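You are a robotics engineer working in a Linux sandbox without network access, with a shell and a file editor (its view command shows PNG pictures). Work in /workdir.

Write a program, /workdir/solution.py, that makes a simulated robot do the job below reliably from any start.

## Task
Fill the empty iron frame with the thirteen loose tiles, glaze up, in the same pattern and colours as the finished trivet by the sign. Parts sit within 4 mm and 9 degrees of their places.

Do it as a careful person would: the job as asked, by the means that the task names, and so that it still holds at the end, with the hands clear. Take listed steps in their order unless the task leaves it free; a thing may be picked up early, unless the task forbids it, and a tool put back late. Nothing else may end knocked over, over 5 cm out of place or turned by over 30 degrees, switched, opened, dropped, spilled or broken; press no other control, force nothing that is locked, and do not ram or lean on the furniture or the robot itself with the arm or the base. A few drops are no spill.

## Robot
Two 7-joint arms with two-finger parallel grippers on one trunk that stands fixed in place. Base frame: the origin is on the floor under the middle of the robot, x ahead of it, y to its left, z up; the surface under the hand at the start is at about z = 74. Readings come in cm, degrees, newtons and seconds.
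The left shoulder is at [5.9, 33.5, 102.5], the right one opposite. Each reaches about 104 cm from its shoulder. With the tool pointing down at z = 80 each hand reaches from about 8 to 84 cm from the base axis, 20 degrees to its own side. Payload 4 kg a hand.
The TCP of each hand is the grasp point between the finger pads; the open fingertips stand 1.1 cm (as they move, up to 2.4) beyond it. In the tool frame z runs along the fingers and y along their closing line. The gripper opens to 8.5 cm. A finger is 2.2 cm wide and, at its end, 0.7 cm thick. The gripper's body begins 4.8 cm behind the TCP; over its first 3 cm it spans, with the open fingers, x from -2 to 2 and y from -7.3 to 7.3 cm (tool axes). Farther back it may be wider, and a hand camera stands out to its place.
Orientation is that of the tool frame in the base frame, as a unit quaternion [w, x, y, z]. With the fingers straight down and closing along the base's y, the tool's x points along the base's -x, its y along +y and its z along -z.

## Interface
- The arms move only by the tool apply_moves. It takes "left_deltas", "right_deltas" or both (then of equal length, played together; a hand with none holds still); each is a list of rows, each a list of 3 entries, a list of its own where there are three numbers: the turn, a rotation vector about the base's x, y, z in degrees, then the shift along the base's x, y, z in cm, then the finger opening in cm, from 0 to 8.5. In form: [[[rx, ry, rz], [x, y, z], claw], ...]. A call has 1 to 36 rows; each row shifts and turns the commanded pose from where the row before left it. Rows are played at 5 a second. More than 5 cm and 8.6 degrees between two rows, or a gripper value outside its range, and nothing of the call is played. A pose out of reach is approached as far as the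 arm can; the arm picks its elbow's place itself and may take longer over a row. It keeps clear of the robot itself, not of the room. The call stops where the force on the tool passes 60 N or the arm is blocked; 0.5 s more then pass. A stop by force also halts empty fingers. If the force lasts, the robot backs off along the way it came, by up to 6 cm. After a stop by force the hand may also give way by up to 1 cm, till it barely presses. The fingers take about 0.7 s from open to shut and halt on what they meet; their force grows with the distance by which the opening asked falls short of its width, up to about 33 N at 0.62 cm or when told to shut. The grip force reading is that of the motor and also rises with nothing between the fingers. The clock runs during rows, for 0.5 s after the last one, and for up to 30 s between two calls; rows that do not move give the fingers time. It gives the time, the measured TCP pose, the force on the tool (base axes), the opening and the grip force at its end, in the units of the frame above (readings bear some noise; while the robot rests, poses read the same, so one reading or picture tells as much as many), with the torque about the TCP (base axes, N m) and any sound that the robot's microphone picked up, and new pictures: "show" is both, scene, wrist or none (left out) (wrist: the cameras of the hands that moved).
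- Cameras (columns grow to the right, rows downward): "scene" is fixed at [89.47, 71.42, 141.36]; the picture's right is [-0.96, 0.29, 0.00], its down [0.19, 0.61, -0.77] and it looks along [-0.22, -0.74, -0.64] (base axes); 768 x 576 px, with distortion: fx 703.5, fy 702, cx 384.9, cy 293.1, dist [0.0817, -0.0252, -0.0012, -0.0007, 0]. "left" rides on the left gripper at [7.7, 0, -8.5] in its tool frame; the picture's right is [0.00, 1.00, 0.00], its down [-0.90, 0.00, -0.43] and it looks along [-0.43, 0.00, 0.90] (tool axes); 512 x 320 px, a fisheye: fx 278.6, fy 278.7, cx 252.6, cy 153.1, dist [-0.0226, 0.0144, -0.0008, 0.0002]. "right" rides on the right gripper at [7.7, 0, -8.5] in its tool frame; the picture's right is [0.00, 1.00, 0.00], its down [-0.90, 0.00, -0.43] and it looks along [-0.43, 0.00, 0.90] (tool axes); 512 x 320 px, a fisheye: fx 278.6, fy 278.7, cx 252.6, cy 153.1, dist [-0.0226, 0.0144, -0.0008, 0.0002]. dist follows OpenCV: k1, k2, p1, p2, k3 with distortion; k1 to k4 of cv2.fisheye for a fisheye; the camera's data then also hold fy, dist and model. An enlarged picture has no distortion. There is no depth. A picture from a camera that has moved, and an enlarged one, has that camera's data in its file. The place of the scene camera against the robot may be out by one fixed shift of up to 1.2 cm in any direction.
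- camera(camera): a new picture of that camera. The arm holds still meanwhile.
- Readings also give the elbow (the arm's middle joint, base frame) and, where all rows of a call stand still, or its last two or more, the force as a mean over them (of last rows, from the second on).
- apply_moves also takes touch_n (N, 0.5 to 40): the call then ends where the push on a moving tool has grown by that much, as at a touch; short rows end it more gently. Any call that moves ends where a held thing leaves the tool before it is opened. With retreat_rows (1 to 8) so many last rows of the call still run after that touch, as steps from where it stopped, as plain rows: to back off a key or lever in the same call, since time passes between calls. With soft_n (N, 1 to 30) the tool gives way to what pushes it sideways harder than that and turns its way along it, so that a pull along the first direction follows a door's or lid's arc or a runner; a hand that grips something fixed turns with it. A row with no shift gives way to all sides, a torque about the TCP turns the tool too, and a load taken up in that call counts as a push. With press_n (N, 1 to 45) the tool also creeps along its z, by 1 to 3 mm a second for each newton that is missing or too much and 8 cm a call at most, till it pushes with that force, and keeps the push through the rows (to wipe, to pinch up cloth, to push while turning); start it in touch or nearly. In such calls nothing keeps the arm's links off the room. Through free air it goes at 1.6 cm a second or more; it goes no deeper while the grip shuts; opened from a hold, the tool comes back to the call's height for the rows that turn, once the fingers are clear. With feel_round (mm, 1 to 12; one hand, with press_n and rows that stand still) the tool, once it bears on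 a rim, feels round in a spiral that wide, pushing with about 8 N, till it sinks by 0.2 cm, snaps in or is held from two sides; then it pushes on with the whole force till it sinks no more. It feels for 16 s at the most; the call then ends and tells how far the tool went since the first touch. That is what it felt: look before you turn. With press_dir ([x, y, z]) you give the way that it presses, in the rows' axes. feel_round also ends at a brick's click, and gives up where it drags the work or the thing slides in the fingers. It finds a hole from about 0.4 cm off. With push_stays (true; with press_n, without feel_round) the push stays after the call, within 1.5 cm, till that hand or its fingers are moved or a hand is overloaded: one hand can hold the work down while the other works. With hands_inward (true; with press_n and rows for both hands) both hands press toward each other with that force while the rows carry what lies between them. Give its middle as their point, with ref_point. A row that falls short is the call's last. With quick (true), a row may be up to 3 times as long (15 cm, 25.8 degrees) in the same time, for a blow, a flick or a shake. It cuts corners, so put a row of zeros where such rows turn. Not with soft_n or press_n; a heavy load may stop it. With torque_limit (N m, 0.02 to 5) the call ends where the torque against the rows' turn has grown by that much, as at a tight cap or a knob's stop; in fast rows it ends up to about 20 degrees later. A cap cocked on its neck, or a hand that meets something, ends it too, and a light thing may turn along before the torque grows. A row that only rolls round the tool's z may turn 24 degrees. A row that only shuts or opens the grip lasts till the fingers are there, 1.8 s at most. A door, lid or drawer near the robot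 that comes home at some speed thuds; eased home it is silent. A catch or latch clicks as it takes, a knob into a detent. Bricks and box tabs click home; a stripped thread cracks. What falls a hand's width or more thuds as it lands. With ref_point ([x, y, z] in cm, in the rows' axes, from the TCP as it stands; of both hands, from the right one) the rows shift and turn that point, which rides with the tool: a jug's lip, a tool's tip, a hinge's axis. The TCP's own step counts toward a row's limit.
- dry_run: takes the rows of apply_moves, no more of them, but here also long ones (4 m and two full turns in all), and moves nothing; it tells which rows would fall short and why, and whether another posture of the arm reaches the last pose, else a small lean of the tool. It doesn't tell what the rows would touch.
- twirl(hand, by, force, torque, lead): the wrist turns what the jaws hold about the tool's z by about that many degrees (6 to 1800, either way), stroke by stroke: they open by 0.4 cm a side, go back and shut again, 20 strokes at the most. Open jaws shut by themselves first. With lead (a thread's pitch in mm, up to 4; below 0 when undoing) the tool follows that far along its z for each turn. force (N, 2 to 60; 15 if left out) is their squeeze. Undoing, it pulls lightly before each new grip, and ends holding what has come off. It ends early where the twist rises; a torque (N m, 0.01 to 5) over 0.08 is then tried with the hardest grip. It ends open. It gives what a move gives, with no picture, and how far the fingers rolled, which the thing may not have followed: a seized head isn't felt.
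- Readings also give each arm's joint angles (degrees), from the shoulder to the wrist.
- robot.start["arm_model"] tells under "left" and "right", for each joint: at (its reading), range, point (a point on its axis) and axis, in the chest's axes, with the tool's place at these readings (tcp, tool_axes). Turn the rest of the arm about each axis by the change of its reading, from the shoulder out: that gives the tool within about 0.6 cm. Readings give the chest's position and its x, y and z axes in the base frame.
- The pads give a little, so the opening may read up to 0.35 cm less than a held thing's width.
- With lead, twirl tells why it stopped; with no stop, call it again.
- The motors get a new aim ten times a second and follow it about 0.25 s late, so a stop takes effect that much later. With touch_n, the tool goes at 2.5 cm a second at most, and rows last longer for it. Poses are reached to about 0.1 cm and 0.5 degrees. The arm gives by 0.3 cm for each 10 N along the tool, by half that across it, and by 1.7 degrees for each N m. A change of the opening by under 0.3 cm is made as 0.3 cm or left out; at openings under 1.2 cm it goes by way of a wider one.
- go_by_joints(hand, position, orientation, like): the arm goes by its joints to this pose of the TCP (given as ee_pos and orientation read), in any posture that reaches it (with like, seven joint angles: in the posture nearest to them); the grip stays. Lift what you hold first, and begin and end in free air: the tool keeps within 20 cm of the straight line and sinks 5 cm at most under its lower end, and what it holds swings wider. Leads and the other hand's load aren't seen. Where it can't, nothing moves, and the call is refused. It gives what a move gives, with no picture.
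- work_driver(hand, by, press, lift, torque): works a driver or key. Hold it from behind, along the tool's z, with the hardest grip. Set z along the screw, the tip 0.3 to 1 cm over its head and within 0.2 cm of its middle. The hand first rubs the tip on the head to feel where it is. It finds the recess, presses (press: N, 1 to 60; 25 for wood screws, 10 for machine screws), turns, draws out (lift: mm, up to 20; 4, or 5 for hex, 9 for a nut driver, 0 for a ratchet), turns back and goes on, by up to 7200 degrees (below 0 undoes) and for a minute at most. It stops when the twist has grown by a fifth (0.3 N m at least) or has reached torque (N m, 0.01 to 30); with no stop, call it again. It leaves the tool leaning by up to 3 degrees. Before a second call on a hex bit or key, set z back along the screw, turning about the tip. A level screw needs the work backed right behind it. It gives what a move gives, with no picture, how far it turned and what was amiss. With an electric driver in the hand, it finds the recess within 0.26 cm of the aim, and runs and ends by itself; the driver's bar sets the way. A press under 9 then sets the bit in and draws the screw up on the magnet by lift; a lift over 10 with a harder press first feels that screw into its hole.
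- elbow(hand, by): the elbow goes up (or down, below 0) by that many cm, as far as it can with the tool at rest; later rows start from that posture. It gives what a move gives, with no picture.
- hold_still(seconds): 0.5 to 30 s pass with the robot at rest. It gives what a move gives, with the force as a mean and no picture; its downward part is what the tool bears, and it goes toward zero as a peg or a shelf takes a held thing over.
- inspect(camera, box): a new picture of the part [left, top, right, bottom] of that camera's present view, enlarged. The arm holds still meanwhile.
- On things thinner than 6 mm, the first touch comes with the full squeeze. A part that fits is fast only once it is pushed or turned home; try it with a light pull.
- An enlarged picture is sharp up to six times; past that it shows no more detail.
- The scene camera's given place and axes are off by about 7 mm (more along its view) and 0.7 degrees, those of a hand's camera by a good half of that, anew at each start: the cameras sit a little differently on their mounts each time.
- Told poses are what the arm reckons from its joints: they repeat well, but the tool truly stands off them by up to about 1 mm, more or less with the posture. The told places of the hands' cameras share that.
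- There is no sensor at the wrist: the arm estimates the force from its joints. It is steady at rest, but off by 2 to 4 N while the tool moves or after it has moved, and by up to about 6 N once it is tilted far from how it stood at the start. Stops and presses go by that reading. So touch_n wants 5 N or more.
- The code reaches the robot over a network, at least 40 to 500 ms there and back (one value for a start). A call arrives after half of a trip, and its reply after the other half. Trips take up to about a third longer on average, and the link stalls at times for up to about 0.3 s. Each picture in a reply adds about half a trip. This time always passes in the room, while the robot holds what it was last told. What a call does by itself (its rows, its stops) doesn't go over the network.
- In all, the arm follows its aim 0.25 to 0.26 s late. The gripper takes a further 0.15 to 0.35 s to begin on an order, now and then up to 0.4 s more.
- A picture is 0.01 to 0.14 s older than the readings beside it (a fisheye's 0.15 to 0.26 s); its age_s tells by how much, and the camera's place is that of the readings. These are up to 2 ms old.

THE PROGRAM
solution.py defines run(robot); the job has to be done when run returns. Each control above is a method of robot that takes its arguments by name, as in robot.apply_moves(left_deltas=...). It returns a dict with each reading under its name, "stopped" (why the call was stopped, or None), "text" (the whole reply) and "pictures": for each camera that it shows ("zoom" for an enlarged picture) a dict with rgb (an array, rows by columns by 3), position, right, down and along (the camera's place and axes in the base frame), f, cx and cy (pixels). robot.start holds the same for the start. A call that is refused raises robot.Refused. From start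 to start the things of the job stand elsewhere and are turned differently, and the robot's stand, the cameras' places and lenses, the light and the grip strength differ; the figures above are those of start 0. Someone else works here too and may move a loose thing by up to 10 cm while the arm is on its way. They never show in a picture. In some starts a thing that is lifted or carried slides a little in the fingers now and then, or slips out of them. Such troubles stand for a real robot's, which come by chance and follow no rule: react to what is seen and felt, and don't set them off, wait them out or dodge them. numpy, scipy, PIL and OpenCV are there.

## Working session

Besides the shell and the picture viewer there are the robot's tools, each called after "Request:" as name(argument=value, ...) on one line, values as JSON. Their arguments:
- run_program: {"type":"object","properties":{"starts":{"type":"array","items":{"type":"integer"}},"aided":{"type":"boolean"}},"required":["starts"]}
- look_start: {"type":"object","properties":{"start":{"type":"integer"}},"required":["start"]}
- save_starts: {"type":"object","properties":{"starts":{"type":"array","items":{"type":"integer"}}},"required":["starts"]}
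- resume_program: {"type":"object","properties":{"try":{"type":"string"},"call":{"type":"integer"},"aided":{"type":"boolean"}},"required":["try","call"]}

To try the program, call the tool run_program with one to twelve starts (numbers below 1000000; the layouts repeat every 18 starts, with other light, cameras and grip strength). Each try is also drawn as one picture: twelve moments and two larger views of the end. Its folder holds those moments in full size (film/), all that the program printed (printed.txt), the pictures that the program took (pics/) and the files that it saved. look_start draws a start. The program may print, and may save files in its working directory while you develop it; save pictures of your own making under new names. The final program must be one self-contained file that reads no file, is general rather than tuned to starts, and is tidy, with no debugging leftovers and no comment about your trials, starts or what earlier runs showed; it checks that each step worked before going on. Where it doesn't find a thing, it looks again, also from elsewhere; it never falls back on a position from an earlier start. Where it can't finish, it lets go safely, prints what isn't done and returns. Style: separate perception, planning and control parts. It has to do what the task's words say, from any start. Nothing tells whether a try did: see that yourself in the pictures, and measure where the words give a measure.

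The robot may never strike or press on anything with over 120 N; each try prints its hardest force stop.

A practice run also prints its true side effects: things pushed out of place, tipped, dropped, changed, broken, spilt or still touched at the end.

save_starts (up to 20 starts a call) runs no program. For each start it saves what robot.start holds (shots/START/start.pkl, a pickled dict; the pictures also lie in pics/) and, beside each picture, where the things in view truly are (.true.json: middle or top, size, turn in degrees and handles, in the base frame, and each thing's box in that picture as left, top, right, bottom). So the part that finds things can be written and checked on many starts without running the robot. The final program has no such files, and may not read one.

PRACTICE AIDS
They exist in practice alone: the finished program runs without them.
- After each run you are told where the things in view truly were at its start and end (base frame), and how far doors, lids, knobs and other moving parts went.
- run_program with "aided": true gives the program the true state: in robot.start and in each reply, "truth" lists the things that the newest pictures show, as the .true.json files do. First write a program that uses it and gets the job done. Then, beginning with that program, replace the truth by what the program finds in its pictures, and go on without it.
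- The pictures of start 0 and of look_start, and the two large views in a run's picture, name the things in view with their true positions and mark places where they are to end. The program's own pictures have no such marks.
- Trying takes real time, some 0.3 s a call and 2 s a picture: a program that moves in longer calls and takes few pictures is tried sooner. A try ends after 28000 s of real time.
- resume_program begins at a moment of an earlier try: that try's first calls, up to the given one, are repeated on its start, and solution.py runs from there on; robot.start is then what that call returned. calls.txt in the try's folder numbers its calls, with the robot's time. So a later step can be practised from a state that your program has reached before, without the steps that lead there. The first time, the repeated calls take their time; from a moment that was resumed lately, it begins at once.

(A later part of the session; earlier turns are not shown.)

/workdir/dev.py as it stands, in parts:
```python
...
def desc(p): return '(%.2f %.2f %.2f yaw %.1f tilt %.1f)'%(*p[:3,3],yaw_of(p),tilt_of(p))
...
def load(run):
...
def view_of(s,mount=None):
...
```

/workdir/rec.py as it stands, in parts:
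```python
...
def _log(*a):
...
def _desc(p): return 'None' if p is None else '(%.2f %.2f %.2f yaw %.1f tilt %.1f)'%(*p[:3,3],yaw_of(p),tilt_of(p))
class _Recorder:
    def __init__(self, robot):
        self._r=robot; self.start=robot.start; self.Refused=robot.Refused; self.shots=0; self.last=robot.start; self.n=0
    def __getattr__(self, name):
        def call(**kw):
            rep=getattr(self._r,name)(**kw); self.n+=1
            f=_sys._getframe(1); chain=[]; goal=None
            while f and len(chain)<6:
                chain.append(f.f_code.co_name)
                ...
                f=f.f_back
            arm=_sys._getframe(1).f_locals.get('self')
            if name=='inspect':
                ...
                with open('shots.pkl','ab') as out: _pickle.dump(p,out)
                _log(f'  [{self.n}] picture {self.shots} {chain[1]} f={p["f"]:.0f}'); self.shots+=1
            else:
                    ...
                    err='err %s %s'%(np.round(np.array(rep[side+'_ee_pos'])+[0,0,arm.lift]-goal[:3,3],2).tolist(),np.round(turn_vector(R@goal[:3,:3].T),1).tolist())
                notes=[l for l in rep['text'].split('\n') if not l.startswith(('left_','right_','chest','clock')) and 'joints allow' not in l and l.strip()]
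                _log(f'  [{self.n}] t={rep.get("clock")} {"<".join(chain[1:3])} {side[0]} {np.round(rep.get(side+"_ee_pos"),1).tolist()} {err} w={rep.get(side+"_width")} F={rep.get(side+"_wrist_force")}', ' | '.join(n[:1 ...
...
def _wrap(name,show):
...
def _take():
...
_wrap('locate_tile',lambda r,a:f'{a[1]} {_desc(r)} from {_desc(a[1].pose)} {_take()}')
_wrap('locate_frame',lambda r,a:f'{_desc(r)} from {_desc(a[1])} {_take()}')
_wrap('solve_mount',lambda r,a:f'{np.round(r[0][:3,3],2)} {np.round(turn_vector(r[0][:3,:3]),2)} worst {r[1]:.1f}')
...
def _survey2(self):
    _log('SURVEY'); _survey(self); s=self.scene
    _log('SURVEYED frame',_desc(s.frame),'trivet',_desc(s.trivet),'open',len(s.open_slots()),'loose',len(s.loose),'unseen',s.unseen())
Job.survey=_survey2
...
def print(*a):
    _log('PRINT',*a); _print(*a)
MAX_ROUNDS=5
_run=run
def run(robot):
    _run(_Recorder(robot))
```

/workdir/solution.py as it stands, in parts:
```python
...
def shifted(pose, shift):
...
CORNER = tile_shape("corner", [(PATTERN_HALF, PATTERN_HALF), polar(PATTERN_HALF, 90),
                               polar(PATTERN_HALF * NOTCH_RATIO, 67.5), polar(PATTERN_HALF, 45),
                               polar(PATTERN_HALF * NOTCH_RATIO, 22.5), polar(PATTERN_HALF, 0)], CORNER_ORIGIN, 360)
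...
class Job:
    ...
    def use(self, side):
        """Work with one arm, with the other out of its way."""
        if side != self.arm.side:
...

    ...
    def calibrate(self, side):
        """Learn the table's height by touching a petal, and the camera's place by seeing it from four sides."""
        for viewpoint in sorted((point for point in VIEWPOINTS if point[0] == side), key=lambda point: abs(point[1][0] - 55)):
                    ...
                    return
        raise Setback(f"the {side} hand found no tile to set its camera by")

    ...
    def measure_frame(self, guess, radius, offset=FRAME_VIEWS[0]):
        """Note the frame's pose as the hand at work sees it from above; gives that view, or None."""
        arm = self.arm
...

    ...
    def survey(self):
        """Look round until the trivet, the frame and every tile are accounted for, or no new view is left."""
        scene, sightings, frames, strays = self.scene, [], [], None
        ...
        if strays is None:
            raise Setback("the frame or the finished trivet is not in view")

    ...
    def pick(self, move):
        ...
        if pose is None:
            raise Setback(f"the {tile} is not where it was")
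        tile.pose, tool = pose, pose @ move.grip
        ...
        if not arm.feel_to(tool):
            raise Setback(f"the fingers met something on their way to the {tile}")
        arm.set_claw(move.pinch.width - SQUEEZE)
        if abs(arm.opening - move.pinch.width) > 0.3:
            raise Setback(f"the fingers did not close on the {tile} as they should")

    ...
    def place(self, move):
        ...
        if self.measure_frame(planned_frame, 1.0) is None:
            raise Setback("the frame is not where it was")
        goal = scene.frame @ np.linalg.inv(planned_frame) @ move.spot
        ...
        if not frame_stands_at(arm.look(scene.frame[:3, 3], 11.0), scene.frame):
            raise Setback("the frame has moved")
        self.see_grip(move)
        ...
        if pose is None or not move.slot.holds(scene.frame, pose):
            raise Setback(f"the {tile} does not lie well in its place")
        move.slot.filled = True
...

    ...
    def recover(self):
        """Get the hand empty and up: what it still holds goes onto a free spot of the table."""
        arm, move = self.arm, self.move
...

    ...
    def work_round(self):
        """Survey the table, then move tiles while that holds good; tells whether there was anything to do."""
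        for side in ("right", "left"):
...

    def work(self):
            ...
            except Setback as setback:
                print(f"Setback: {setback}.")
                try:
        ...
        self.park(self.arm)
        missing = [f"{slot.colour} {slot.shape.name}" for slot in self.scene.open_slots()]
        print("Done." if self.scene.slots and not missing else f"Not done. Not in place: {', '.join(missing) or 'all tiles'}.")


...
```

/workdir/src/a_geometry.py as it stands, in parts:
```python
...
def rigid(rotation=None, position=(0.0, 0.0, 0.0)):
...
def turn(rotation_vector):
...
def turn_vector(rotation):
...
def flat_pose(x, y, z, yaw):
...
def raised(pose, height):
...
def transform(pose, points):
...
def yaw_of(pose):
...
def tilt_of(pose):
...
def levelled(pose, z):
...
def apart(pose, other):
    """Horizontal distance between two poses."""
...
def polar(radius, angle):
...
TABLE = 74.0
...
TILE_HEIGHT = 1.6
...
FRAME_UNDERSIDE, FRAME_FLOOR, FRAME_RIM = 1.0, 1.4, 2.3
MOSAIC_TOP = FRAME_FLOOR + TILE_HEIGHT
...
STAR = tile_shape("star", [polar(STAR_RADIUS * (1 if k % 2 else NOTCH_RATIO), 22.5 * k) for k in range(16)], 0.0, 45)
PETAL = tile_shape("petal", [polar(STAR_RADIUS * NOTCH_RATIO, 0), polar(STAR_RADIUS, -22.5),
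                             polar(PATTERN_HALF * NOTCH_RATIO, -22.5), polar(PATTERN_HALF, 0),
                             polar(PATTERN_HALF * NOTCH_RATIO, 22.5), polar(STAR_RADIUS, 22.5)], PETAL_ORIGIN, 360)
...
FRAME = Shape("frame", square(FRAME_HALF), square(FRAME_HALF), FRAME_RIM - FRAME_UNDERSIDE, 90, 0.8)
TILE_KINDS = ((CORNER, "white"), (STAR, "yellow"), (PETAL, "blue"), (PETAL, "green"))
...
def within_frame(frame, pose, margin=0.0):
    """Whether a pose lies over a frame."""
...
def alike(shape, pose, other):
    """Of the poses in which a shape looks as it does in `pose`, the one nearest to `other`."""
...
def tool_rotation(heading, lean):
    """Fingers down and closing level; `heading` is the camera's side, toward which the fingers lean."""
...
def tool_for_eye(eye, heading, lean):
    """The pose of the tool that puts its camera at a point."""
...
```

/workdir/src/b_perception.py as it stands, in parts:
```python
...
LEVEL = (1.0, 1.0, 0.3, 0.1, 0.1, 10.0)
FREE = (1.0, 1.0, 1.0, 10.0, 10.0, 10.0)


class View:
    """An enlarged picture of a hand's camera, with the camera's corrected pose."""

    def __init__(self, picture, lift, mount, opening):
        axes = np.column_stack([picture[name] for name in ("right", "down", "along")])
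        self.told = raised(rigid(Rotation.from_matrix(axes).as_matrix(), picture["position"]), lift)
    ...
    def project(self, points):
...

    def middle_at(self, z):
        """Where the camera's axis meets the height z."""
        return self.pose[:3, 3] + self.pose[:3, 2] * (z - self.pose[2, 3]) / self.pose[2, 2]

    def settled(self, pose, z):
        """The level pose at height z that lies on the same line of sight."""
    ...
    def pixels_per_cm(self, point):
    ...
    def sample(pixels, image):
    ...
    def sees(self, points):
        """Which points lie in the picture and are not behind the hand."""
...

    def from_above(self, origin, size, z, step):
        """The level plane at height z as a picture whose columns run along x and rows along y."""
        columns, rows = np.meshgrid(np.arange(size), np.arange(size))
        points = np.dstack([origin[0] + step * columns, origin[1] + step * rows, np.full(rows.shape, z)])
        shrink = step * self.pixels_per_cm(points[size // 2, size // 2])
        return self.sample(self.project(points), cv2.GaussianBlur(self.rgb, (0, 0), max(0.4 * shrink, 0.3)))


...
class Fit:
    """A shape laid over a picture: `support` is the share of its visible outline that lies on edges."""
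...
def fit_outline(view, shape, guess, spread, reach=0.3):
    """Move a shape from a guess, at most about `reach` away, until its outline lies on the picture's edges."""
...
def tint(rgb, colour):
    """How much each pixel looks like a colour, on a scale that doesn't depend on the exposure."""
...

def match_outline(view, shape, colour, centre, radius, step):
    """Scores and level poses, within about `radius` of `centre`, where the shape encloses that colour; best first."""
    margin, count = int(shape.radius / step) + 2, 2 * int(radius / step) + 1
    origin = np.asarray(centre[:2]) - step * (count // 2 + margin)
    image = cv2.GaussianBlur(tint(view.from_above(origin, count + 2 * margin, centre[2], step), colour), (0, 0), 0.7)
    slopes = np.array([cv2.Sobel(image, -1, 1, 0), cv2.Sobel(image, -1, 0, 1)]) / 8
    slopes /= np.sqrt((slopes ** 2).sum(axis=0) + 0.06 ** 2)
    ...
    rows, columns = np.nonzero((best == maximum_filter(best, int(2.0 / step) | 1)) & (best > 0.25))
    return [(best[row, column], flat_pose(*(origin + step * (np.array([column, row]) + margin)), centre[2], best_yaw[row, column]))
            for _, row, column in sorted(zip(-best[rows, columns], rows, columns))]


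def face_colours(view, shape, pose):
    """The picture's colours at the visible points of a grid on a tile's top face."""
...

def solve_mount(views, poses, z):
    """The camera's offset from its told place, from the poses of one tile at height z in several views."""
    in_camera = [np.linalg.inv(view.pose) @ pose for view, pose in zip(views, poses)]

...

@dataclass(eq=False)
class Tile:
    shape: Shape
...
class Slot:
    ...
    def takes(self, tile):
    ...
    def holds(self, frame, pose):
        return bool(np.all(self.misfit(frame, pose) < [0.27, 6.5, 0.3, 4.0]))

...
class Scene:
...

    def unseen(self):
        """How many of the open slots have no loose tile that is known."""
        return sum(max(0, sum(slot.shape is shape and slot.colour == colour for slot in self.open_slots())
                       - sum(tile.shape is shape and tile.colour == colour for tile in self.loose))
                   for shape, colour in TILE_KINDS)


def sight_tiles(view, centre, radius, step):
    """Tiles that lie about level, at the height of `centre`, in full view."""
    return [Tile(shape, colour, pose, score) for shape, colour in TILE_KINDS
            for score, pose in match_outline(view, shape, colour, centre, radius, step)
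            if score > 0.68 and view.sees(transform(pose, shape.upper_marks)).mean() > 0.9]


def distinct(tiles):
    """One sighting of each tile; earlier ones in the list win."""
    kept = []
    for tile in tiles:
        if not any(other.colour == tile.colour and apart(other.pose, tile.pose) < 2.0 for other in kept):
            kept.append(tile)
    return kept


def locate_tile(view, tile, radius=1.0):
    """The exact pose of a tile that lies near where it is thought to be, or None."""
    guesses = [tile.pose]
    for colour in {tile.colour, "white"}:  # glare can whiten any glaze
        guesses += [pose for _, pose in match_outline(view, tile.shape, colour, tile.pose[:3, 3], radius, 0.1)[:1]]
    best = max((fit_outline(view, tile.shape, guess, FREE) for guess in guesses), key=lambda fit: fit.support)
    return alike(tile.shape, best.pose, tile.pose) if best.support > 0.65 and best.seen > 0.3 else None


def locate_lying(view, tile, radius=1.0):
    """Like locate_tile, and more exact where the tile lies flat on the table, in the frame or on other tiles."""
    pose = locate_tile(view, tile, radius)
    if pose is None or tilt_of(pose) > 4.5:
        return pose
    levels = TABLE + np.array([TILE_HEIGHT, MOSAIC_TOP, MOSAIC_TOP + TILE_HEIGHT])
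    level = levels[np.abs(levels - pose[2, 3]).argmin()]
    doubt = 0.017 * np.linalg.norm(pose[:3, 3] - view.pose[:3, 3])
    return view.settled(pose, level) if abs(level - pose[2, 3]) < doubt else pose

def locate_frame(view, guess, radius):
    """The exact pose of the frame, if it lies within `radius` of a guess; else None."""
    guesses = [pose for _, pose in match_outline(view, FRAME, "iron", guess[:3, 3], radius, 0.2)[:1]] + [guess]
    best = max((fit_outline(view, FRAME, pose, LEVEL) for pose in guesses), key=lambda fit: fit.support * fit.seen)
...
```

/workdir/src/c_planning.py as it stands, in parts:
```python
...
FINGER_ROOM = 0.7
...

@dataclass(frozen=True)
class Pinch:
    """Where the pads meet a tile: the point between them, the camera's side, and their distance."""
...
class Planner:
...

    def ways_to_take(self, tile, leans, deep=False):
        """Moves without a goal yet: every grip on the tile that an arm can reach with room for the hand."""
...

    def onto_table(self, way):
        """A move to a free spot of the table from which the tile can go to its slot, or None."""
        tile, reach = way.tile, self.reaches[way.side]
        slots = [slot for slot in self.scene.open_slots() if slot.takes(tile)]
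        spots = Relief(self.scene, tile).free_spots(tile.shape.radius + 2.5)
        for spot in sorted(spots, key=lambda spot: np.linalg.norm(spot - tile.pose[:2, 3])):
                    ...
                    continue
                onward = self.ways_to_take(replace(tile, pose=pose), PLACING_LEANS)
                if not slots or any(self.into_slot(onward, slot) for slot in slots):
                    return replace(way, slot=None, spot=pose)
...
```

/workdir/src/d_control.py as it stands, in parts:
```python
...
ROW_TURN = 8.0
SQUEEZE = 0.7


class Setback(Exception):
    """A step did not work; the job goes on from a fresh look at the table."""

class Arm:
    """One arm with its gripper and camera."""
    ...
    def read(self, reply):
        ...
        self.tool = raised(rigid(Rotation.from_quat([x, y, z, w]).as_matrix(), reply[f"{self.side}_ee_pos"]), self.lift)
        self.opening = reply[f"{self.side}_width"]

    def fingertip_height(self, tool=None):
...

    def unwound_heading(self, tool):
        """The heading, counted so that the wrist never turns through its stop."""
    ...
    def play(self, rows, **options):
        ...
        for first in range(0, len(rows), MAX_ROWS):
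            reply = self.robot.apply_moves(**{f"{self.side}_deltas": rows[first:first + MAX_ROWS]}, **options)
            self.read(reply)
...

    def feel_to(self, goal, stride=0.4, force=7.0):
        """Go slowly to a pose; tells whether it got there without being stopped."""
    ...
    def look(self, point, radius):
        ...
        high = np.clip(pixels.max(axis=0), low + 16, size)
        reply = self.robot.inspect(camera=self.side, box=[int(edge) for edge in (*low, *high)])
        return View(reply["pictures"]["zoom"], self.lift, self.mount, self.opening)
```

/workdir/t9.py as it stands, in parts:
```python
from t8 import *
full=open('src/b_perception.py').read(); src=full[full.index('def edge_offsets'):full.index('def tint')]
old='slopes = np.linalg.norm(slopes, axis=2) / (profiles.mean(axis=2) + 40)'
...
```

```bash
cd /workdir && cp -r src tmp/src_v1 && python3 - <<'E'
import re
p='src/b_perception.py'; s=open(p).read()

s=s.replace('''    def from_above(self, origin, size, z, step):
        """The level plane at height z as a picture whose columns run along x and rows along y."""
        columns, rows = np.meshgrid(np.arange(size), np.arange(size))
        points = np.dstack([origin[0] + step * columns, origin[1] + step * rows, np.full(rows.shape, z)])
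        shrink = step * self.pixels_per_cm(points[size // 2, size // 2])
        return self.sample(self.project(points), cv2.GaussianBlur(self.rgb, (0, 0), max(0.4 * shrink, 0.3)))
''','''    def face_on(self, plane, half, step):
        """A plane, `half` steps to each side of its origin, as a picture with columns along its x and rows along its y."""
        columns, rows = np.meshgrid(*[step * np.arange(-half, half + 1)] * 2)
        points = transform(plane, np.dstack([columns, rows, np.zeros(rows.shape)]))
        shrink = step * self.pixels_per_cm(plane[:3, 3])
        return self.sample(self.project(points), cv2.GaussianBlur(self.rgb, (0, 0), max(0.4 * shrink, 0.3)))
''')
s=s.replace('''    def middle_at(self, z):
        """Where the camera's axis meets the height z."""
        return self.pose[:3, 3] + self.pose[:3, 2] * (z - self.pose[2, 3]) / self.pose[2, 2]
''','''    def level_plane(self, z):
        """The level plane at height z, with its origin on the camera's axis."""
        return rigid(None, self.pose[:3, 3] + self.pose[:3, 2] * (z - self.pose[2, 3]) / self.pose[2, 2])
''')
s=s.replace('''def match_outline(view, shape, colour, centre, radius, step):
    """Scores and level poses, within about `radius` of `centre`, where the shape encloses that colour; best first."""
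    margin, count = int(shape.radius / step) + 2, 2 * int(radius / step) + 1
    origin = np.asarray(centre[:2]) - step * (count // 2 + margin)
    image = cv2.GaussianBlur(tint(view.from_above(origin, count + 2 * margin, centre[2], step), colour), (0, 0), 0.7)
''','''def match_outline(view, shape, colour, plane, radius, step):
    """Scores and poses in a plane, up to `radius` from its origin, where the shape encloses that colour; best first."""
    margin, count = int(shape.radius / step) + 2, 2 * int(radius / step) + 1
    image = cv2.GaussianBlur(tint(view.face_on(plane, count // 2 + margin, step), colour), (0, 0), 0.7)
''')
s=s.replace('''    return [(best[row, column], flat_pose(*(origin + step * (np.array([column, row]) + margin)), centre[2], best_yaw[row, column]))
            for _, row, column in sorted(zip(-best[rows, columns], rows, columns))]
''','''    return [(score, plane @ flat_pose(step * (column - count // 2), step * (row - count // 2), 0, best_yaw[row, column]))
            for score, row, column in sorted(zip(best[rows, columns], rows, columns), reverse=True)]
''')
s=s.replace('''def solve_mount(''','''def glaze_share(pixels, colour):
    """The share of pixels that show a glaze."""
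    return float(np.mean(tint(pixels, colour) > GLAZE_TINTS[colour])) if len(pixels) else 0.0


def may_show(view, tile, pose):
    """Whether a tile's colour, or glare, is seen at a pose. White has no tint that outlasts the hand's shadow."""
    pixels = face_colours(view, tile.shape, pose)
    return tile.colour == "white" or glaze_share(pixels, tile.colour) + glaze_share(pixels, "white") > 0.6


def solve_mount(''')
s=s.replace('''FREE = (1.0, 1.0, 1.0, 10.0, 10.0, 10.0)
''','''FREE = (1.0, 1.0, 1.0, 10.0, 10.0, 10.0)
SEATED = (1.0, 1.0, 0.02, 0.1, 0.1, 10.0)
GLAZE_TINTS = {"blue": 0.25, "green": 0.15, "yellow": 1.1, "white": 4.5}
RESTING_HEIGHTS = TABLE + np.array([TILE_HEIGHT, MOSAIC_TOP, MOSAIC_TOP + TILE_HEIGHT])
TILTS = [turn(np.append(polar(tilt, bearing), 0.0))
         for tilt, count in ((0, 1), (20, 6), (38, 9)) for bearing in np.arange(count) * 360 / count]
SURE_SCORE = 0.68
''')
a=s.index('    def unseen(self):'); b=s.index('def locate_frame(')
s=s[:a]+'''    def unseen(self):
        """The kinds of tile that have more open slots than known loose tiles."""
        lack = collections.Counter((slot.shape, slot.colour) for slot in self.open_slots())
        return list(lack - collections.Counter((tile.shape, tile.colour) for tile in self.loose))

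    def known_poses(self, colour):
        """Where the tiles of a colour are known to lie, loose or in the frame."""
        return ([tile.pose for tile in self.loose if tile.colour == colour]
                + [self.frame @ slot.place for slot in self.slots if slot.filled and slot.colour == colour])


def sight_tiles(view, plane, radius, step):
    """What may be tiles near a plane. Those with a sure score lie about in it, and in full view."""
    tiles = [Tile(shape, colour, pose, score) for shape, colour in TILE_KINDS
             for score, pose in match_outline(view, shape, colour, plane, radius, step)
             if score > 0.35 and view.sees(transform(pose, shape.upper_marks)).mean() > 0.9]
    return [tile for tile in tiles if tile.score > SURE_SCORE
            or glaze_share(face_colours(view, tile.shape, tile.pose), tile.colour) > 0.5]


def distinct(tiles):
    """One sighting of each tile; earlier ones in the list win."""
    kept = []
    for tile in tiles:
        if not any(other.colour == tile.colour and apart(other.pose, tile.pose) < 2.0 for other in kept):
            kept.append(tile)
    return kept


def fit_tile(view, tile, radius, others=()):
    """The best fit of a tile, tilted in any way, near where it is thought to be and not on one of the `others`."""
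    def is_new(pose):
        return all(apart(pose, other) > 1.0 for other in others)

    def best_of(guesses):
        fits = [fit_outline(view, tile.shape, guess, FREE) for guess in guesses]
        fits = [fit for fit in fits if fit.seen > 0.3 and is_new(fit.pose) and may_show(view, tile, fit.pose)]
        return max(fits, key=lambda fit: fit.support, default=Fit(tile.shape, tile.pose, 0.0, 0.0))

    def best_matches(planes, colour, step, count):
        hits = [hit for plane in planes for hit in match_outline(view, tile.shape, colour, plane, radius, step)]
        return [pose for _, pose in sorted(hits, key=lambda hit: -hit[0]) if is_new(pose)][:count]

    best = best_of([tile.pose] + [pose for colour in sorted({tile.colour, "white"})  # glare can whiten any glaze
                                  for pose in best_matches([tile.pose], colour, 0.1, 1)])
    if best.support < 0.85:
        planes = [rigid(tilt, view.settled(tile.pose, tile.pose[2, 3] + rise)[:3, 3])
                  for tilt in TILTS for rise in (-1.0, 0.0, 1.0)]
        best = best_of([best.pose] + best_matches(planes, tile.colour, 0.15, 8))
    return best


def locate_tile(view, tile, radius=1.0, heights=RESTING_HEIGHTS, others=()):
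    """The exact pose of a tile, or None. It counts as level, and at one of `heights`, unless the picture says otherwise."""
    free = fit_tile(view, tile, radius, others)
    if free.support < 0.75:
        return None
    level = max((fit_outline(view, tile.shape, guess, LEVEL) for guess in (levelled(free.pose, free.pose[2, 3]), tile.pose)
                 if tilt_of(guess) < 2.0), key=lambda fit: fit.support)
    if level.support < free.support - 0.1 / free.seen ** 2 or apart(level.pose, free.pose) > 1.0:
        return alike(tile.shape, free.pose, tile.pose)
    doubt = 0.017 * np.linalg.norm(level.pose[:3, 3] - view.pose[:3, 3])
    height = next((height for height in heights if abs(height - level.pose[2, 3]) < doubt), level.pose[2, 3])
    return alike(tile.shape, view.settled(level.pose, height), tile.pose)


def glance_at_slot(view, frame, slot):
    """Whether a slot, seen from high above, is "bare", holds its tile ("seated"), or is "unclear"."""
    pixels = face_colours(view, slot.shape, frame @ slot.place)
    if sum(glaze_share(pixels, colour) for colour in GLAZE_TINTS) < 0.1 and len(pixels):
        return "bare"
    fit = fit_outline(view, slot.shape, frame @ slot.place, SEATED)
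    seated = glaze_share(pixels, slot.colour) > 0.95 and fit.support > 0.6 and slot.holds(frame, fit.pose)
    return "seated" if seated else "unclear"


'''+s[b:]
s=s.replace('''match_outline(view, FRAME, "iron", guess[:3, 3], radius, 0.2)''','''match_outline(view, FRAME, "iron", guess, radius, 0.2)''')
s=s.replace('''return bool(np.all(self.misfit(frame, pose) < [0.27, 6.5, 0.3, 4.0]))''','''return bool(np.all(self.misfit(frame, pose) < [0.32, 7.0, 0.25, 4.5]))''')
open(p,'w').write(s)

p='src/d_control.py'; s=open(p).read()
s=s.replace('''SQUEEZE = 0.7
''','''SQUEEZE = 0.7
EASY_POSTURE = [0.0, 20.0, 0.0, 100.0, 0.0, 60.0, 0.0]
''')
s=s.replace('''        self.opening = reply[f"{self.side}_width"]
''','''        self.opening, self.joints = reply[f"{self.side}_width"], reply[f"{self.side}_joint angles"]

    def call(self, control, **arguments):
        try:
            return getattr(self.robot, control)(**arguments)
        except self.robot.Refused as refusal:
            raise Setback(f"the robot refused {control}: {refusal}") from refusal
''')
s=s.replace('''    def unwound_heading(''','''    def contorted(self):
        """Whether the wrist has folded over or the elbow has swung far aside."""
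        return self.joints[5] < 5 or abs(self.joints[2]) > 65 or abs(self.joints[4]) > 80

    def unwound_heading(''')
s=s.replace('''self.robot.apply_moves(**{f"{self.side}_deltas"''','''self.call("apply_moves", **{f"{self.side}_deltas"''')
s=s.replace('''self.robot.inspect(camera=self.side,''','''self.call("inspect", camera=self.side,''')
s=s.replace('''    def feel_to(''','''    def unfold_to(self, goal):
        """Go to a pose by the joints, into an easy posture."""
        x, y, z, w = Rotation.from_matrix(goal[:3, :3]).as_quat().tolist()
        self.read(self.call("go_by_joints", hand=self.side, position=raised(goal, -self.lift)[:3, 3].tolist(),
                            orientation=[w, x, y, z], like=EASY_POSTURE))

    def feel_to(''')
open(p,'w').write(s)
E
cat > src/e_job.py <<'E'
# ======================================================================================
# The job
# ======================================================================================

MAX_ROUNDS = 30
TRAVEL_HEIGHT = TABLE + 6.0
CARRY_HEIGHT = TABLE + MOSAIC_TOP + TILE_HEIGHT + 0.8

# Hand, place of its camera and heading. The main views cover the table; the others see it from elsewhere.
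MAIN_VIEWS = (("left", (76, 20, 111), 0), ("left", (52, 20, 111), 0),
              ("right", (52, -17, 111), 0), ("right", (76, -17, 111), 0))
OTHER_VIEWS = (("right", (64, -34, 108), -20), ("right", (38, -12, 108), 0), ("right", (66, -4, 112), 20),
               ("left", (38, 16, 108), 0), ("left", (64, 36, 108), 20), ("left", (80, 8, 106), -20))
# Turn from the outward heading, lean, and place of the TCP from a tile, along the heading, across it and up.
CALIBRATION_VIEWS = ((0, 0, (0, -3, 4.5)), (90, 0, (0, 0, 6)), (0, 25, (-2, 5, 11)), (-90, 0, (0, 0, 6)))


class Job:
    def __init__(self, robot):
        self.arms = {side: Arm(robot, side) for side in ("left", "right")}
        self.arm = self.arms["left"]
        self.scene = Scene()
        self.planner = Planner(self.scene, {side: arm.reach for side, arm in self.arms.items()})
        self.held = None
        self.mirages = []

    # ---------------------------------------------------------------------------- hands

    def rise(self, height=TRAVEL_HEIGHT):
        if self.arm.fingertip_height() < height - 0.5:
            self.arm.travel(self.arm.with_fingertips_at(self.arm.tool, height), stride=1.5)

    def park(self):
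        arm = self.arm
        home = rigid(tool_rotation(0, 0), (42.0, 40.0 * arm.sign, 98.0))
        if arm.contorted():
            self.rise(TABLE + 16.0)
            arm.unfold_to(home)
        elif apart(arm.tool, home) > 2.0:
            arm.travel(home)

    def use(self, side):
        """Work with one arm, with the other out of its way."""
        if side != self.arm.side or self.arm.contorted():
            self.park()
        self.arm = self.arms[side]
        return self.arm

    # ---------------------------------------------------------------------------- calibration

    def calibrate(self, side):
        """Learn the table's height by touching a petal, and the camera's place by seeing it from four sides."""
        viewpoints = [point for point in MAIN_VIEWS + OTHER_VIEWS if point[0] == side]
        for viewpoint in sorted(viewpoints, key=lambda point: abs(point[1][0] - 55)):
            tiles = [tile for tile in self.look_at_table(*viewpoint)[1] if tile.score > SURE_SCORE]
            arm, stars = self.arm, [tile.pose for tile in tiles if tile.shape is STAR]
            petals = [tile for tile in tiles if tile.shape is PETAL
                      and all(apart(tile.pose, star) > 6.0 for star in stars)
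                      and np.linalg.norm(tile.pose[:2, 3] - arm.reach.shoulder[:2]) < 68]
            for tile in sorted(petals, key=lambda tile: np.linalg.norm(tile.pose[:2, 3] - (60.0, 12.0 * arm.sign)))[:2]:
                if self.calibrate_on(tile):
                    return
        raise Setback(f"the {side} hand found no tile to set its camera by")

    def calibrate_on(self, tile):
        arm, views, poses = self.arm, [], []
        outward = arm.reach.outward(tile.pose[:3, 3])
        for twist, lean, offset in CALIBRATION_VIEWS:
            heading = outward + twist * arm.sign
            arm.travel(rigid(tool_rotation(heading, lean), tile.pose[:3, 3] + turn([0, 0, heading]) @ offset), claw=8.5)
            views.append(arm.look(tile.pose[:3, 3], 4.8 if poses else 6.0))
            fit = fit_tile(views[-1], tile, 2.5)
            if fit.support < 0.85:
                return False
            poses.append(alike(tile.shape, fit.pose, tile.pose))
            tile.pose = levelled(poses[0], poses[0][2, 3])
        mount, top, worst = solve_mount(views, poses)
        if worst > 4.0:
            return False
        above = rigid(tool_rotation(outward, 0), top + [0, 0, 4.5])
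        arm.travel(above, claw=0.0)
        touched = not arm.feel_to(raised(above, -3.1), stride=0.25)
        lift = TABLE + TILE_HEIGHT - arm.fingertip_height()
        arm.travel(raised(above, 2.5))
        if touched:
            arm.lift, arm.tool, arm.mount, arm.calibrated = lift, raised(arm.tool, lift), mount, True
        return touched

    # ---------------------------------------------------------------------------- looking

    def look_at_table(self, side, eye, heading):
        arm = self.use(side)
        arm.travel(tool_for_eye(eye, heading, 25), claw=8.5)
        view = arm.look(np.append(eye[:2] + polar(8.0, heading), TABLE), 30.0)
        return view, sight_tiles(view, view.level_plane(TABLE + TILE_HEIGHT), 30.0, 0.2)

    def look_down(self, point, height, radius):
        """A picture of a point from about `height` above it, by the hand at work."""
        arm = self.arm
        outward = arm.reach.outward(point)
        for back in range(2, 20, 2):
            tool = tool_for_eye(point + np.append(polar(-back, outward), height), outward, 25)
            if arm.reach.stretch(tool) < SURE_REACH:
                break
        arm.travel(tool, claw=8.5)
        return arm.look(point, radius)

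    def look_closely(self, tile, radius, others=()):
        """The pose of a tile that may lie in any way within `radius` of where it is thought to be, or None."""
        view = self.look_down(tile.pose[:3, 3], 17.0, tile.shape.radius + radius + 0.5)
        return locate_tile(view, tile, radius, others=others)

    def measure_frame(self, guess, radius):
        """Note the frame's pose as the hand at work sees it from above; gives that view, or None."""
        for _ in range(2):
            view = self.look_down(guess[:3, 3], 21.0, 12.5)
            frame = locate_frame(view, guess, radius)
            if frame is None or apart(frame, self.scene.trivet) < 10.0:
                return None
            if apart(frame, guess) < 3.0:
                self.scene.frame = frame
                return view
            guess = frame
        return None

    def find_frame(self, tour):
        """Find the finished trivet and the frame to be filled; gives a view of the frame from above."""
        scene, guesses = self.scene, []
        view = None if scene.frame is None else self.measure_frame(scene.frame, 11.0)
        while view is None:
            table_view, tiles = next(tour, (None, None))
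            if table_view is None:
                raise Setback("the frame or the finished trivet is not in view")
            self.note_trivet(table_view, tiles)
            guesses += match_outline(table_view, FRAME, "iron", table_view.level_plane(TABLE + FRAME_RIM), 28.0, 0.3)
            guesses.sort(key=lambda hit: hit[0])
            while view is None and scene.trivet is not None and guesses:
                score, guess = guesses.pop()
                if score > 0.5 and apart(guess, scene.trivet) > 10.0:
                    view = self.measure_frame(guess, 11.0)
        return view

    def note_trivet(self, view, tiles):
        scene = self.scene
        stars = [tile.pose for tile in tiles if tile.shape is STAR and tile.score > SURE_SCORE]
        for trivet, colours in read_trivets(view, stars):
            if scene.trivet is None or apart(trivet, scene.trivet) < min(11.0, apart(trivet, scene.frame)):
                scene.trivet, scene.slots = trivet, scene.slots or make_slots(colours)

    def read_slots(self, view, slots):
        """Note which of these slots are filled; gives the tiles that lie at one of them, but not in it."""
        scene, strays = self.scene, []
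        for slot in slots:
            glance = glance_at_slot(view, scene.frame, slot)
            if glance == "bare":
                slot.filled = False
            elif glance == "unclear" or not slot.filled:
                tile = Tile(slot.shape, slot.colour, scene.frame @ slot.place)
                tile.pose = self.look_closely(tile, 1.2)
                if tile.pose is not None:
                    slot.filled = slot.holds(scene.frame, tile.pose)
                    strays += [] if slot.filled else [tile]
        return strays

    def follow_hints(self, hints, located):
        """Look closely at the likeliest places of the tiles that are still unseen."""
        scene = self.scene
        for shape, colour in scene.unseen():
            likely = [hint for hint in distinct(hints) if hint.colour == colour
                      and all(apart(hint.pose, pose) > 1.5 for pose in scene.known_poses(colour))
                      and all(apart(hint.pose, tile.pose) > 2.0 for tile in self.mirages if tile.colour == colour)]
            for hint in likely[:4]:
                if (shape, colour) not in scene.unseen():
                    break
                if hint.pose[1, 3] * self.arm.sign < -8.0:
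                    self.use("left" if hint.pose[1, 3] > 0 else "right")
                pose = self.look_closely(hint, 2.5, scene.known_poses(colour))
                if pose is None:
                    self.mirages.append(hint)
                else:
                    located.append(Tile(shape, colour, pose))
                    scene.loose.append(located[-1])

    def survey(self):
        """Look round until the trivet, the frame and every tile are accounted for, or no new view is left."""
        scene = self.scene
        viewpoints = sorted(MAIN_VIEWS, key=lambda point: point[0] != self.arm.side) + list(OTHER_VIEWS)
        tour, second_tour = itertools.tee(self.look_at_table(*point) for point in viewpoints)
        view = self.find_frame(tour)
        scene.loose = located = distinct(self.read_slots(view, scene.slots))
        if not scene.open_slots():
            return
        sightings = sight_tiles(view, raised(scene.frame, MOSAIC_TOP - FRAME_RIM + 0.4), 10.0, 0.15)
        sightings = [replace(tile, score=min(tile.score, SURE_SCORE)) for tile in sightings]
        for count, (view, tiles) in enumerate(second_tour, 1):
            self.note_trivet(view, tiles)
            sightings = sorted((tile for tile in sightings + tiles if not within_frame(scene.trivet, tile.pose, 1.5)),
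                               key=lambda tile: -tile.score)
            scene.loose = distinct(located + [tile for tile in sightings if tile.score > SURE_SCORE
                                              and not within_frame(scene.frame, tile.pose, 1.0)])
            if count >= len(MAIN_VIEWS):
                self.follow_hints(sightings, located)
            if not scene.unseen():
                return

    # ---------------------------------------------------------------------------- moving a tile

    def pick(self, move):
        arm, tile = self.use(move.side), move.tile
        top = transform(tile.pose, tile.shape.upper)[:, 2].max()
        arm.travel(arm.with_fingertips_at(tile.pose @ move.grip, max(TRAVEL_HEIGHT, top + 3.0)), claw=8.5)
        pose = locate_tile(arm.look(tile.pose[:3, 3], tile.shape.radius + 1.5), tile)
        if pose is None:
            raise Setback(f"the {tile} is not where it was")
        tile.pose = pose
        arm.travel(pose @ raised(move.grip, 2.3), stride=0.8, claw=move.pinch.width + 2 * FINGER_ROOM)
        if not arm.feel_to(pose @ move.grip):
            raise self.planner.blame(move, f"the fingers met something on their way to the {tile}")
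        arm.set_claw(move.pinch.width - SQUEEZE)
        if abs(arm.opening - move.pinch.width) > 0.3:
            arm.set_claw(move.pinch.width + 2 * FINGER_ROOM)
            raise self.planner.blame(move, f"the fingers did not close on the {tile} as they should")
        self.held = move

    def check_hold(self):
        if not self.arm.holds():
            raise Setback(f"the {self.held.tile} slipped out of the fingers")

    def carry(self, goal):
        """Lift the held tile just over the mosaic's height and bring it over a goal."""
        arm, move = self.arm, self.held
        pose = arm.tool @ np.linalg.inv(move.grip)
        sag = pose[2, 3] - transform(pose, move.tile.shape.upper)[:, 2].min()
        arm.travel(raised(arm.tool, max(CARRY_HEIGHT + sag - pose[2, 3], 1.5)), stride=1.0)
        self.check_hold()
        arm.travel(levelled(goal, CARRY_HEIGHT + sag) @ move.grip, stride=3.0)
        self.check_hold()

    def see_grip(self):
        """Note where the held tile really sits in the fingers; tells whether it still sits well."""
        arm, move = self.arm, self.held
        tile = replace(move.tile, pose=arm.tool @ np.linalg.inv(move.grip))
        pose = locate_tile(arm.look(tile.pose[:3, 3], tile.shape.radius + 1.0), tile, 0.7, [tile.pose[2, 3]])
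        if pose is None or tilt_of(pose) > 12.0:
            return False
        move.grip = np.linalg.inv(pose) @ arm.tool
        return True

    def lower_to(self, goal):
        """Lower the held tile to a goal, as far as there is room for the fingers; tells whether it got there."""
        arm, move = self.arm, self.held
        tool = goal @ move.grip
        tool = raised(tool, max(0.0, CLEARANCE - Relief(self.scene, move.tile).headroom(tool, move.pinch.width)))
        arm.feel_to(tool, stride=0.25 if move.slot else 0.4)
        self.check_hold()
        return arm.tool[2, 3] - tool[2, 3] < 0.3

    def let_go(self):
        self.arm.set_claw(self.held.pinch.width + FINGER_ROOM)
        self.held = None
        self.rise()

    def place(self, move):
        scene, arm, tile = self.scene, self.use(move.side), move.tile
        planned_frame, filled = scene.frame, [slot for slot in scene.slots if slot.filled]
        view = self.measure_frame(planned_frame, 1.0)
        if view is None:
            raise Setback("the frame is not where it was")
        if self.read_slots(view, filled) or not all(slot.filled for slot in filled):
            raise Setback("a tile has left its place in the frame")
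        goal = scene.frame @ np.linalg.inv(planned_frame) @ move.spot
        self.pick(move)
        self.carry(goal)
        if not frame_stands_at(arm.look(scene.frame[:3, 3], 11.0), scene.frame):
            raise Setback("the frame has moved")
        if not self.see_grip():
            raise Setback(f"the {tile} does not sit well in the fingers")
        for height in (1.85, 1.3):
            free = arm.feel_to(raised(goal @ move.grip, height), stride=0.25)
            self.check_hold()
            if not free:
                raise self.planner.blame(move, f"the {tile} met something over its place")
        if not self.lower_to(goal):
            raise self.planner.blame(move, f"the {tile} did not go down into its place")
        self.let_go()
        tile.pose = goal
        pose = locate_tile(arm.look(goal[:3, 3], tile.shape.radius + 1.5), tile, 0.6)
        if pose is None or not move.slot.holds(scene.frame, pose):
            raise self.planner.blame(move, f"the {tile} does not lie well in its place")
        move.slot.filled = True
        scene.loose.remove(tile)

    def put_down(self):
        """Bring the held tile to its spot on the table."""
        move = self.held
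        self.carry(move.spot)
        self.see_grip()
        self.lower_to(move.spot)
        self.let_go()
        move.tile.pose = move.spot

    def free_hand(self):
        """Get the hand empty and up: what it still holds goes onto a free spot of the table."""
        if self.held is not None and self.arm.holds():
            self.held = self.planner.onto_table(self.held)
            self.put_down()
        elif self.held is not None:
            self.let_go()
        self.rise(TRAVEL_HEIGHT + 3.0)

    # ---------------------------------------------------------------------------- the whole

    def work_round(self):
        """Survey the table, then move tiles while that holds good; tells whether there was anything to do."""
        for side in ("right", "left"):
            if not self.arms[side].calibrated:
                self.calibrate(side)
        self.survey()
        moves = 0
        while (move := self.planner.next_move(self.arm.side)) is not None:
            moves += 1
            astray = within_frame(self.scene.frame, move.tile.pose, 1.0)
            if move.slot:
                self.place(move)
            else:
                self.pick(move)
                self.put_down()
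            if astray or moves > 25:
                break
        return moves > 0

    def work(self):
        for _ in range(MAX_ROUNDS):
            try:
                self.free_hand()
                if not self.work_round():
                    break
            except Setback as setback:
                print(f"Setback: {setback}.")
        self.free_hand()
        self.park()
        missing = [f"{slot.colour} {slot.shape.name}" for slot in self.scene.open_slots()]
        print("Done." if self.scene.slots and not missing else f"Not done. Not in place: {', '.join(missing) or 'all tiles'}.")


def run(robot):
    Job(robot).work()
E
python3 - <<'E'
p='/workdir/src/b_perception.py'; s=open(p).read()
a=s.index('def solve_mount'); b=s.index('@dataclass(eq=False)\nclass Tile')
s=s[:a]+'''def solve_mount(views, poses):
    """From one level tile's poses in several views: the camera's offset from its told place, the tile's middle
    and the worst disagreement, in multiples of what is usual."""
    in_camera = [np.linalg.inv(view.pose) @ pose for view, pose in zip(views, poses)]

    def errors(values):
        mount, tile = rigid(turn(values[3:6]), values[:3]), flat_pose(*values[6:])
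        parts = [values[:6] / 0.4]
        for view, seen in zip(views, in_camera):
            camera = view.told @ mount
            pose = camera @ seen
            parts.append((pose[:3, 3] - tile[:3, 3]) @ camera[:3, :3] / [0.02, 0.02, 0.06])
            parts.append(turn_vector(pose[:3, :3] @ tile[:3, :3].T) / [0.6, 0.6, 0.15])
        return np.concatenate(parts)

    result = least_squares(errors, [0.0] * 6 + [*poses[0][:3, 3], yaw_of(poses[0])], loss="soft_l1")
    return rigid(turn(result.x[3:6]), result.x[:3]), result.x[6:9], float(np.abs(result.fun[6:]).max())


'''+s[b:]
open(p,'w').write(s)
E
```

```text
(no output)
```

```bash
cd /workdir && python3 - <<'E'
p='/workdir/src/b_perception.py'; s=open(p).read()
old=open('tmp/src_v1/b_perception.py').read()
a=s.index('def solve_mount'); b=s.index('@dataclass(eq=False)\nclass Tile')
s=s[:a]+old[old.index('def solve_mount'):old.index('@dataclass(eq=False)\nclass Tile')]+s[b:]
s=s.replace('''"""The camera's offset from its told place, from the poses of one tile at height z in several views."""''',
'''"""From several views of one tile at height z: the camera's offset from its told place, and the worst misfit."""''')
open(p,'w').write(s)

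p='/workdir/src/e_job.py'; s=open(p).read()
s=s.replace('''CALIBRATION_VIEWS = ((0, 0, (0, -3, 4.5)), (90, 0, (0, 0, 6)), (0, 25, (-2, 5, 11)), (-90, 0, (0, 0, 6)))''',
'''CALIBRATION_VIEWS = ((0, 25, (-2, 5, 11)), (90, 0, (0, 0, 6)), (0, 0, (0, -3, 4.5)), (-90, 0, (0, 0, 6)))''')
a=s.index('            tile.pose = levelled(poses[0], poses[0][2, 3])'); b=s.index('    # ---------------------------------------------------------------------------- looking')
s=s[:a]+'''            tile.pose = levelled(poses[-1], poses[-1][2, 3])
        above = rigid(tool_rotation(outward, 0), np.mean([pose[:3, 3] for pose in poses], axis=0) + [0, 0, 4.7])
        arm.travel(above, claw=0.0)
        touched = not arm.feel_to(raised(above, -4.2), stride=0.25)
        top = arm.fingertip_height()
        arm.travel(raised(above, 2.5))
        mount, misfit = solve_mount(views, poses, top)
        if touched and misfit < 4.0:
            arm.correct(TABLE + TILE_HEIGHT - top, mount)
        return arm.calibrated

'''+s[b:]
s=s.replace('''"""Learn the table's height by touching a petal, and the camera's place by seeing it from four sides."""''','''"""Learn the camera's place by seeing a petal from four sides, and the table's height by touching it."""''')
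s=s.replace('''            if scene.trivet is None or apart(trivet, scene.trivet) < min(11.0, apart(trivet, scene.frame)):''','''            if scene.frame is None or apart(trivet, scene.trivet) < apart(trivet, scene.frame):''')
s=s.replace('''            self.held = self.planner.onto_table(self.held)
            self.put_down()
        elif self.held is not None:
            self.let_go()
''','''            aside = self.planner.onto_table(self.held) or self.planner.onto_table(self.held, onward=False)
            self.held = aside or replace(self.held, slot=None, spot=levelled(self.held.tile.pose, TABLE + TILE_HEIGHT))
            self.put_down()
        elif self.held is not None:
            self.let_go()
''')
s=s.replace('''        self.held = None
        self.rise()
''','''        self.held = None
        self.rise(self.arm.fingertip_height() + 3.0)
''')
open(p,'w').write(s)

p='/workdir/src/d_control.py'; s=open(p).read()
s=s.replace('''    def call(self,''','''    def correct(self, lift, mount):
        """From now on, reckon with the readings' error in height and the camera's offset on its mount."""
        self.tool, self.lift, self.mount, self.calibrated = raised(self.tool, lift), lift, mount, True

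    def call(self,''')
a=s.index('class Setback'); b=s.index('class Arm')
setback=s[a:b]; s=s[:a]+s[b:]
open(p,'w').write(s)

p='/workdir/src/c_planning.py'; s=open(p).read()
s=s.replace('''@dataclass(frozen=True)
class Pinch''',setback+'''@dataclass(frozen=True)
class Pinch''')
s=s.replace('''    def ways_to_take(''','''    def blame(self, move, message):
        """A setback after which other grips are preferred to this move's."""
        self.failures[move.side, move.pinch] += 0.7
        return Setback(message)

    def ways_to_take(''')
s=s.replace('''    def onto_table(self, way):
        """A move to a free spot of the table from which the tile can go to its slot, or None."""
        tile, reach = way.tile, self.reaches[way.side]
        slots = [slot for slot in self.scene.open_slots() if slot.takes(tile)]
''','''    def onto_table(self, way, onward=True):
        """A move to a free spot of the table (with `onward`, one from which the tile can go to its slot), or None."""
        tile, reach = way.tile, self.reaches[way.side]
        slots = [slot for slot in self.scene.open_slots() if slot.takes(tile) and onward]
''')
s=s.replace('''                onward = self.ways_to_take(replace(tile, pose=pose), PLACING_LEANS)
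                if not slots or any(self.into_slot(onward, slot) for slot in slots):''','''                ways = self.ways_to_take(replace(tile, pose=pose), PLACING_LEANS)
                if not slots or any(self.into_slot(ways, slot) for slot in slots):''')
open(p,'w').write(s)

p='/workdir/rec.py'; s=open(p).read()
s=s.replace("MAX_ROUNDS=5\n","MAX_ROUNDS=int('ROUNDS_')\n")
s=s.replace('''_wrap('locate_frame',''','''_glance=glance_at_slot
def glance_at_slot(view,frame,slot):
    r=_glance(view,frame,slot); s=_take()
    if r=='unclear' or (r=='bare')==slot.filled: _log('    glance',slot.colour,_desc(frame@slot.place),r,'was filled' if slot.filled else 'was open',s)
    return r
_wrap('locate_frame',''')
s=s.replace("'unseen',s.unseen())","'unseen',[c for _,c in s.unseen()],'odd',[str(t)+_desc(t.pose) for t in s.loose if tilt_of(t.pose)>1 or t.pose[2,3]>75.7])")
s=s.replace('''                notes=[l''','''                err+=' J%s'%np.round(rep[side+'_joint angles']).astype(int)[[2,4,5,6]].tolist()
                notes=[l''')
s=s.replace('''_run=run
''','''DROPS=int('DROPS_')
_carry=Job.carry; _rng=None; _dropped=set()
def _carry2(self,goal):
    global _rng
    if _rng is None: _rng=np.random.default_rng(int(self.arms['left'].lens['f']*1000)+int(self.scene.frame[0,3]*10))
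    _carry(self,goal)
    move=self.held
    if DROPS and move.slot and len(_dropped)<DROPS and move.slot not in _dropped and _rng.random()<DROPS/11:
        _dropped.add(move.slot)
        way=move.tile.pose[:2,3]-goal[:2,3]; way/=np.linalg.norm(way)
        far=next(d for d in np.arange(0,30,.2) if not within_frame(self.scene.frame,shifted(goal,[*(d*way),0]),2.0))
        off=way*far*_rng.random()
        self.arm.travel(shifted(self.arm.tool,[*off,0])@flat_pose(0,0,0,_rng.normal()*2*np.linalg.norm(off)))
        self.arm.set_claw(move.pinch.width+1.0); self.arm.play(self.arm.still_rows(3))
        _log('TESTDROP',move.tile,'off',np.round(off,1),'at',_desc(self.arm.tool@np.linalg.inv(move.grip)))
        raise Setback('test drop')
Job.carry=_carry2
_mf=Job.find_frame
def _mf2(self,tour):
    r=_mf(self,tour)
    t=self.arm.robot.truth or []
    _log('TRUTH odd',[(x['name'],x['centre'],x['yaw'],x['tilt']) for x in t if 'tile' in x['name'] and (x['tilt']>2 or min(abs(x['centre'][2]-z) for z in (74.8,76.2))>.15)])
    return r
Job.find_frame=_mf2
_run=run
''')
s=s.replace("self.n+=1\n","self.n+=1; self.truth=rep.get('truth')\n").replace("self.n=0\n","self.n=0; self.truth=None\n")
s=s.replace("arm=_sys._getframe(1).f_locals.get('self')","arm=_sys._getframe(1).f_locals.get('self'); chain=chain[1:]")
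s=s.replace("while f and len(chain)<6","while f and len(chain)<7")
s=s.replace('''picture {self.shots} {chain[1]} f=''','''picture {self.shots} {"<".join(chain[1:3]) if chain[1]=="look_down" else chain[1]} f=''')
open(p,'w').write(s)
E
cat > build.sh <<'E'
#!/bin/bash
# ./build.sh final | ./build.sh [rounds] [test drops]
cd /workdir
if [ "$1" = final ]; then cat src/[a-e]_*.py > solution.py; else cat src/[a-e]_*.py > solution.py; sed "s/ROUNDS_/${1:-8}/; s/DROPS_/${2:-0}/" rec.py >> solution.py; fi
python3 -m py_compile solution.py && python3 -m pyflakes solution.py 2>/dev/null | head
E
./build.sh; cat > t19.py <<'E'
from dev import *
import re,sys
# replay all locate_tile calls of old logs with the new code
for run in sys.argv[1:]:
    S=load(run); L=open(f'runs/{run}/log.txt').read().split('\n'); t0=time.time(); cnt=0
    for n,l in enumerate(L):
        m=re.search(r'picture (\d+) (see_grip|pick|place)',l)
        if not m or 'locate_tile' not in L[n+1]: continue
        s=S[int(m.group(1))]; v=view_of(s)
        q=re.search(r'locate_tile (\w+) (\w+) (.*) from \((\S+) (\S+) (\S+) yaw (\S+)',L[n+1])
        sh={'corner':CORNER,'petal':PETAL,'star':STAR}[q.group(2)]
        g=flat_pose(*map(float,q.groups()[3:]))
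        p=locate_tile(v,Tile(sh,q.group(1),g),*((0.7,[g[2,3]]) if m.group(2)=='see_grip' else ())); cnt+=1
        ok=p is not None and tilt_of(p)<.1 and (m.group(2)=='see_grip' and abs(p[2,3]-g[2,3])<.01 or min(abs(p[2,3]-RESTING_HEIGHTS))<.01)
        if not ok: print(run,m.group(1),m.group(2),q.group(1),'None' if p is None else desc(p),'old',q.group(3),'guess',desc(g))
    print(run,cnt,(time.time()-t0)/cnt)
E
python3 t19.py 008_start0 008_start1 008_start2 008_start10
```

```text
008_start0 39 0.5800182941632394
008_start1 26 see_grip white (58.63 8.62 79.08 yaw 102.3 tilt 0.0) old (58.70 8.61 79.43 yaw 101.7 tilt 5.5) guess (58.57 8.66 79.41 yaw 102.0 tilt 0.0)
008_start1 30 0.26042457421620685
008_start2 91 see_grip green (66.61 -0.82 79.17 yaw -93.6 tilt 5.1) old (66.61 -0.82 79.17 yaw -93.6 tilt 5.1) guess (66.68 -0.80 79.43 yaw -93.9 tilt 0.0)
008_start2 40 0.2299288511276245
008_start10 30 0.23670567671457926
```

```bash
cd /workdir && ./build.sh 14 4
```

```text
(no output)
```

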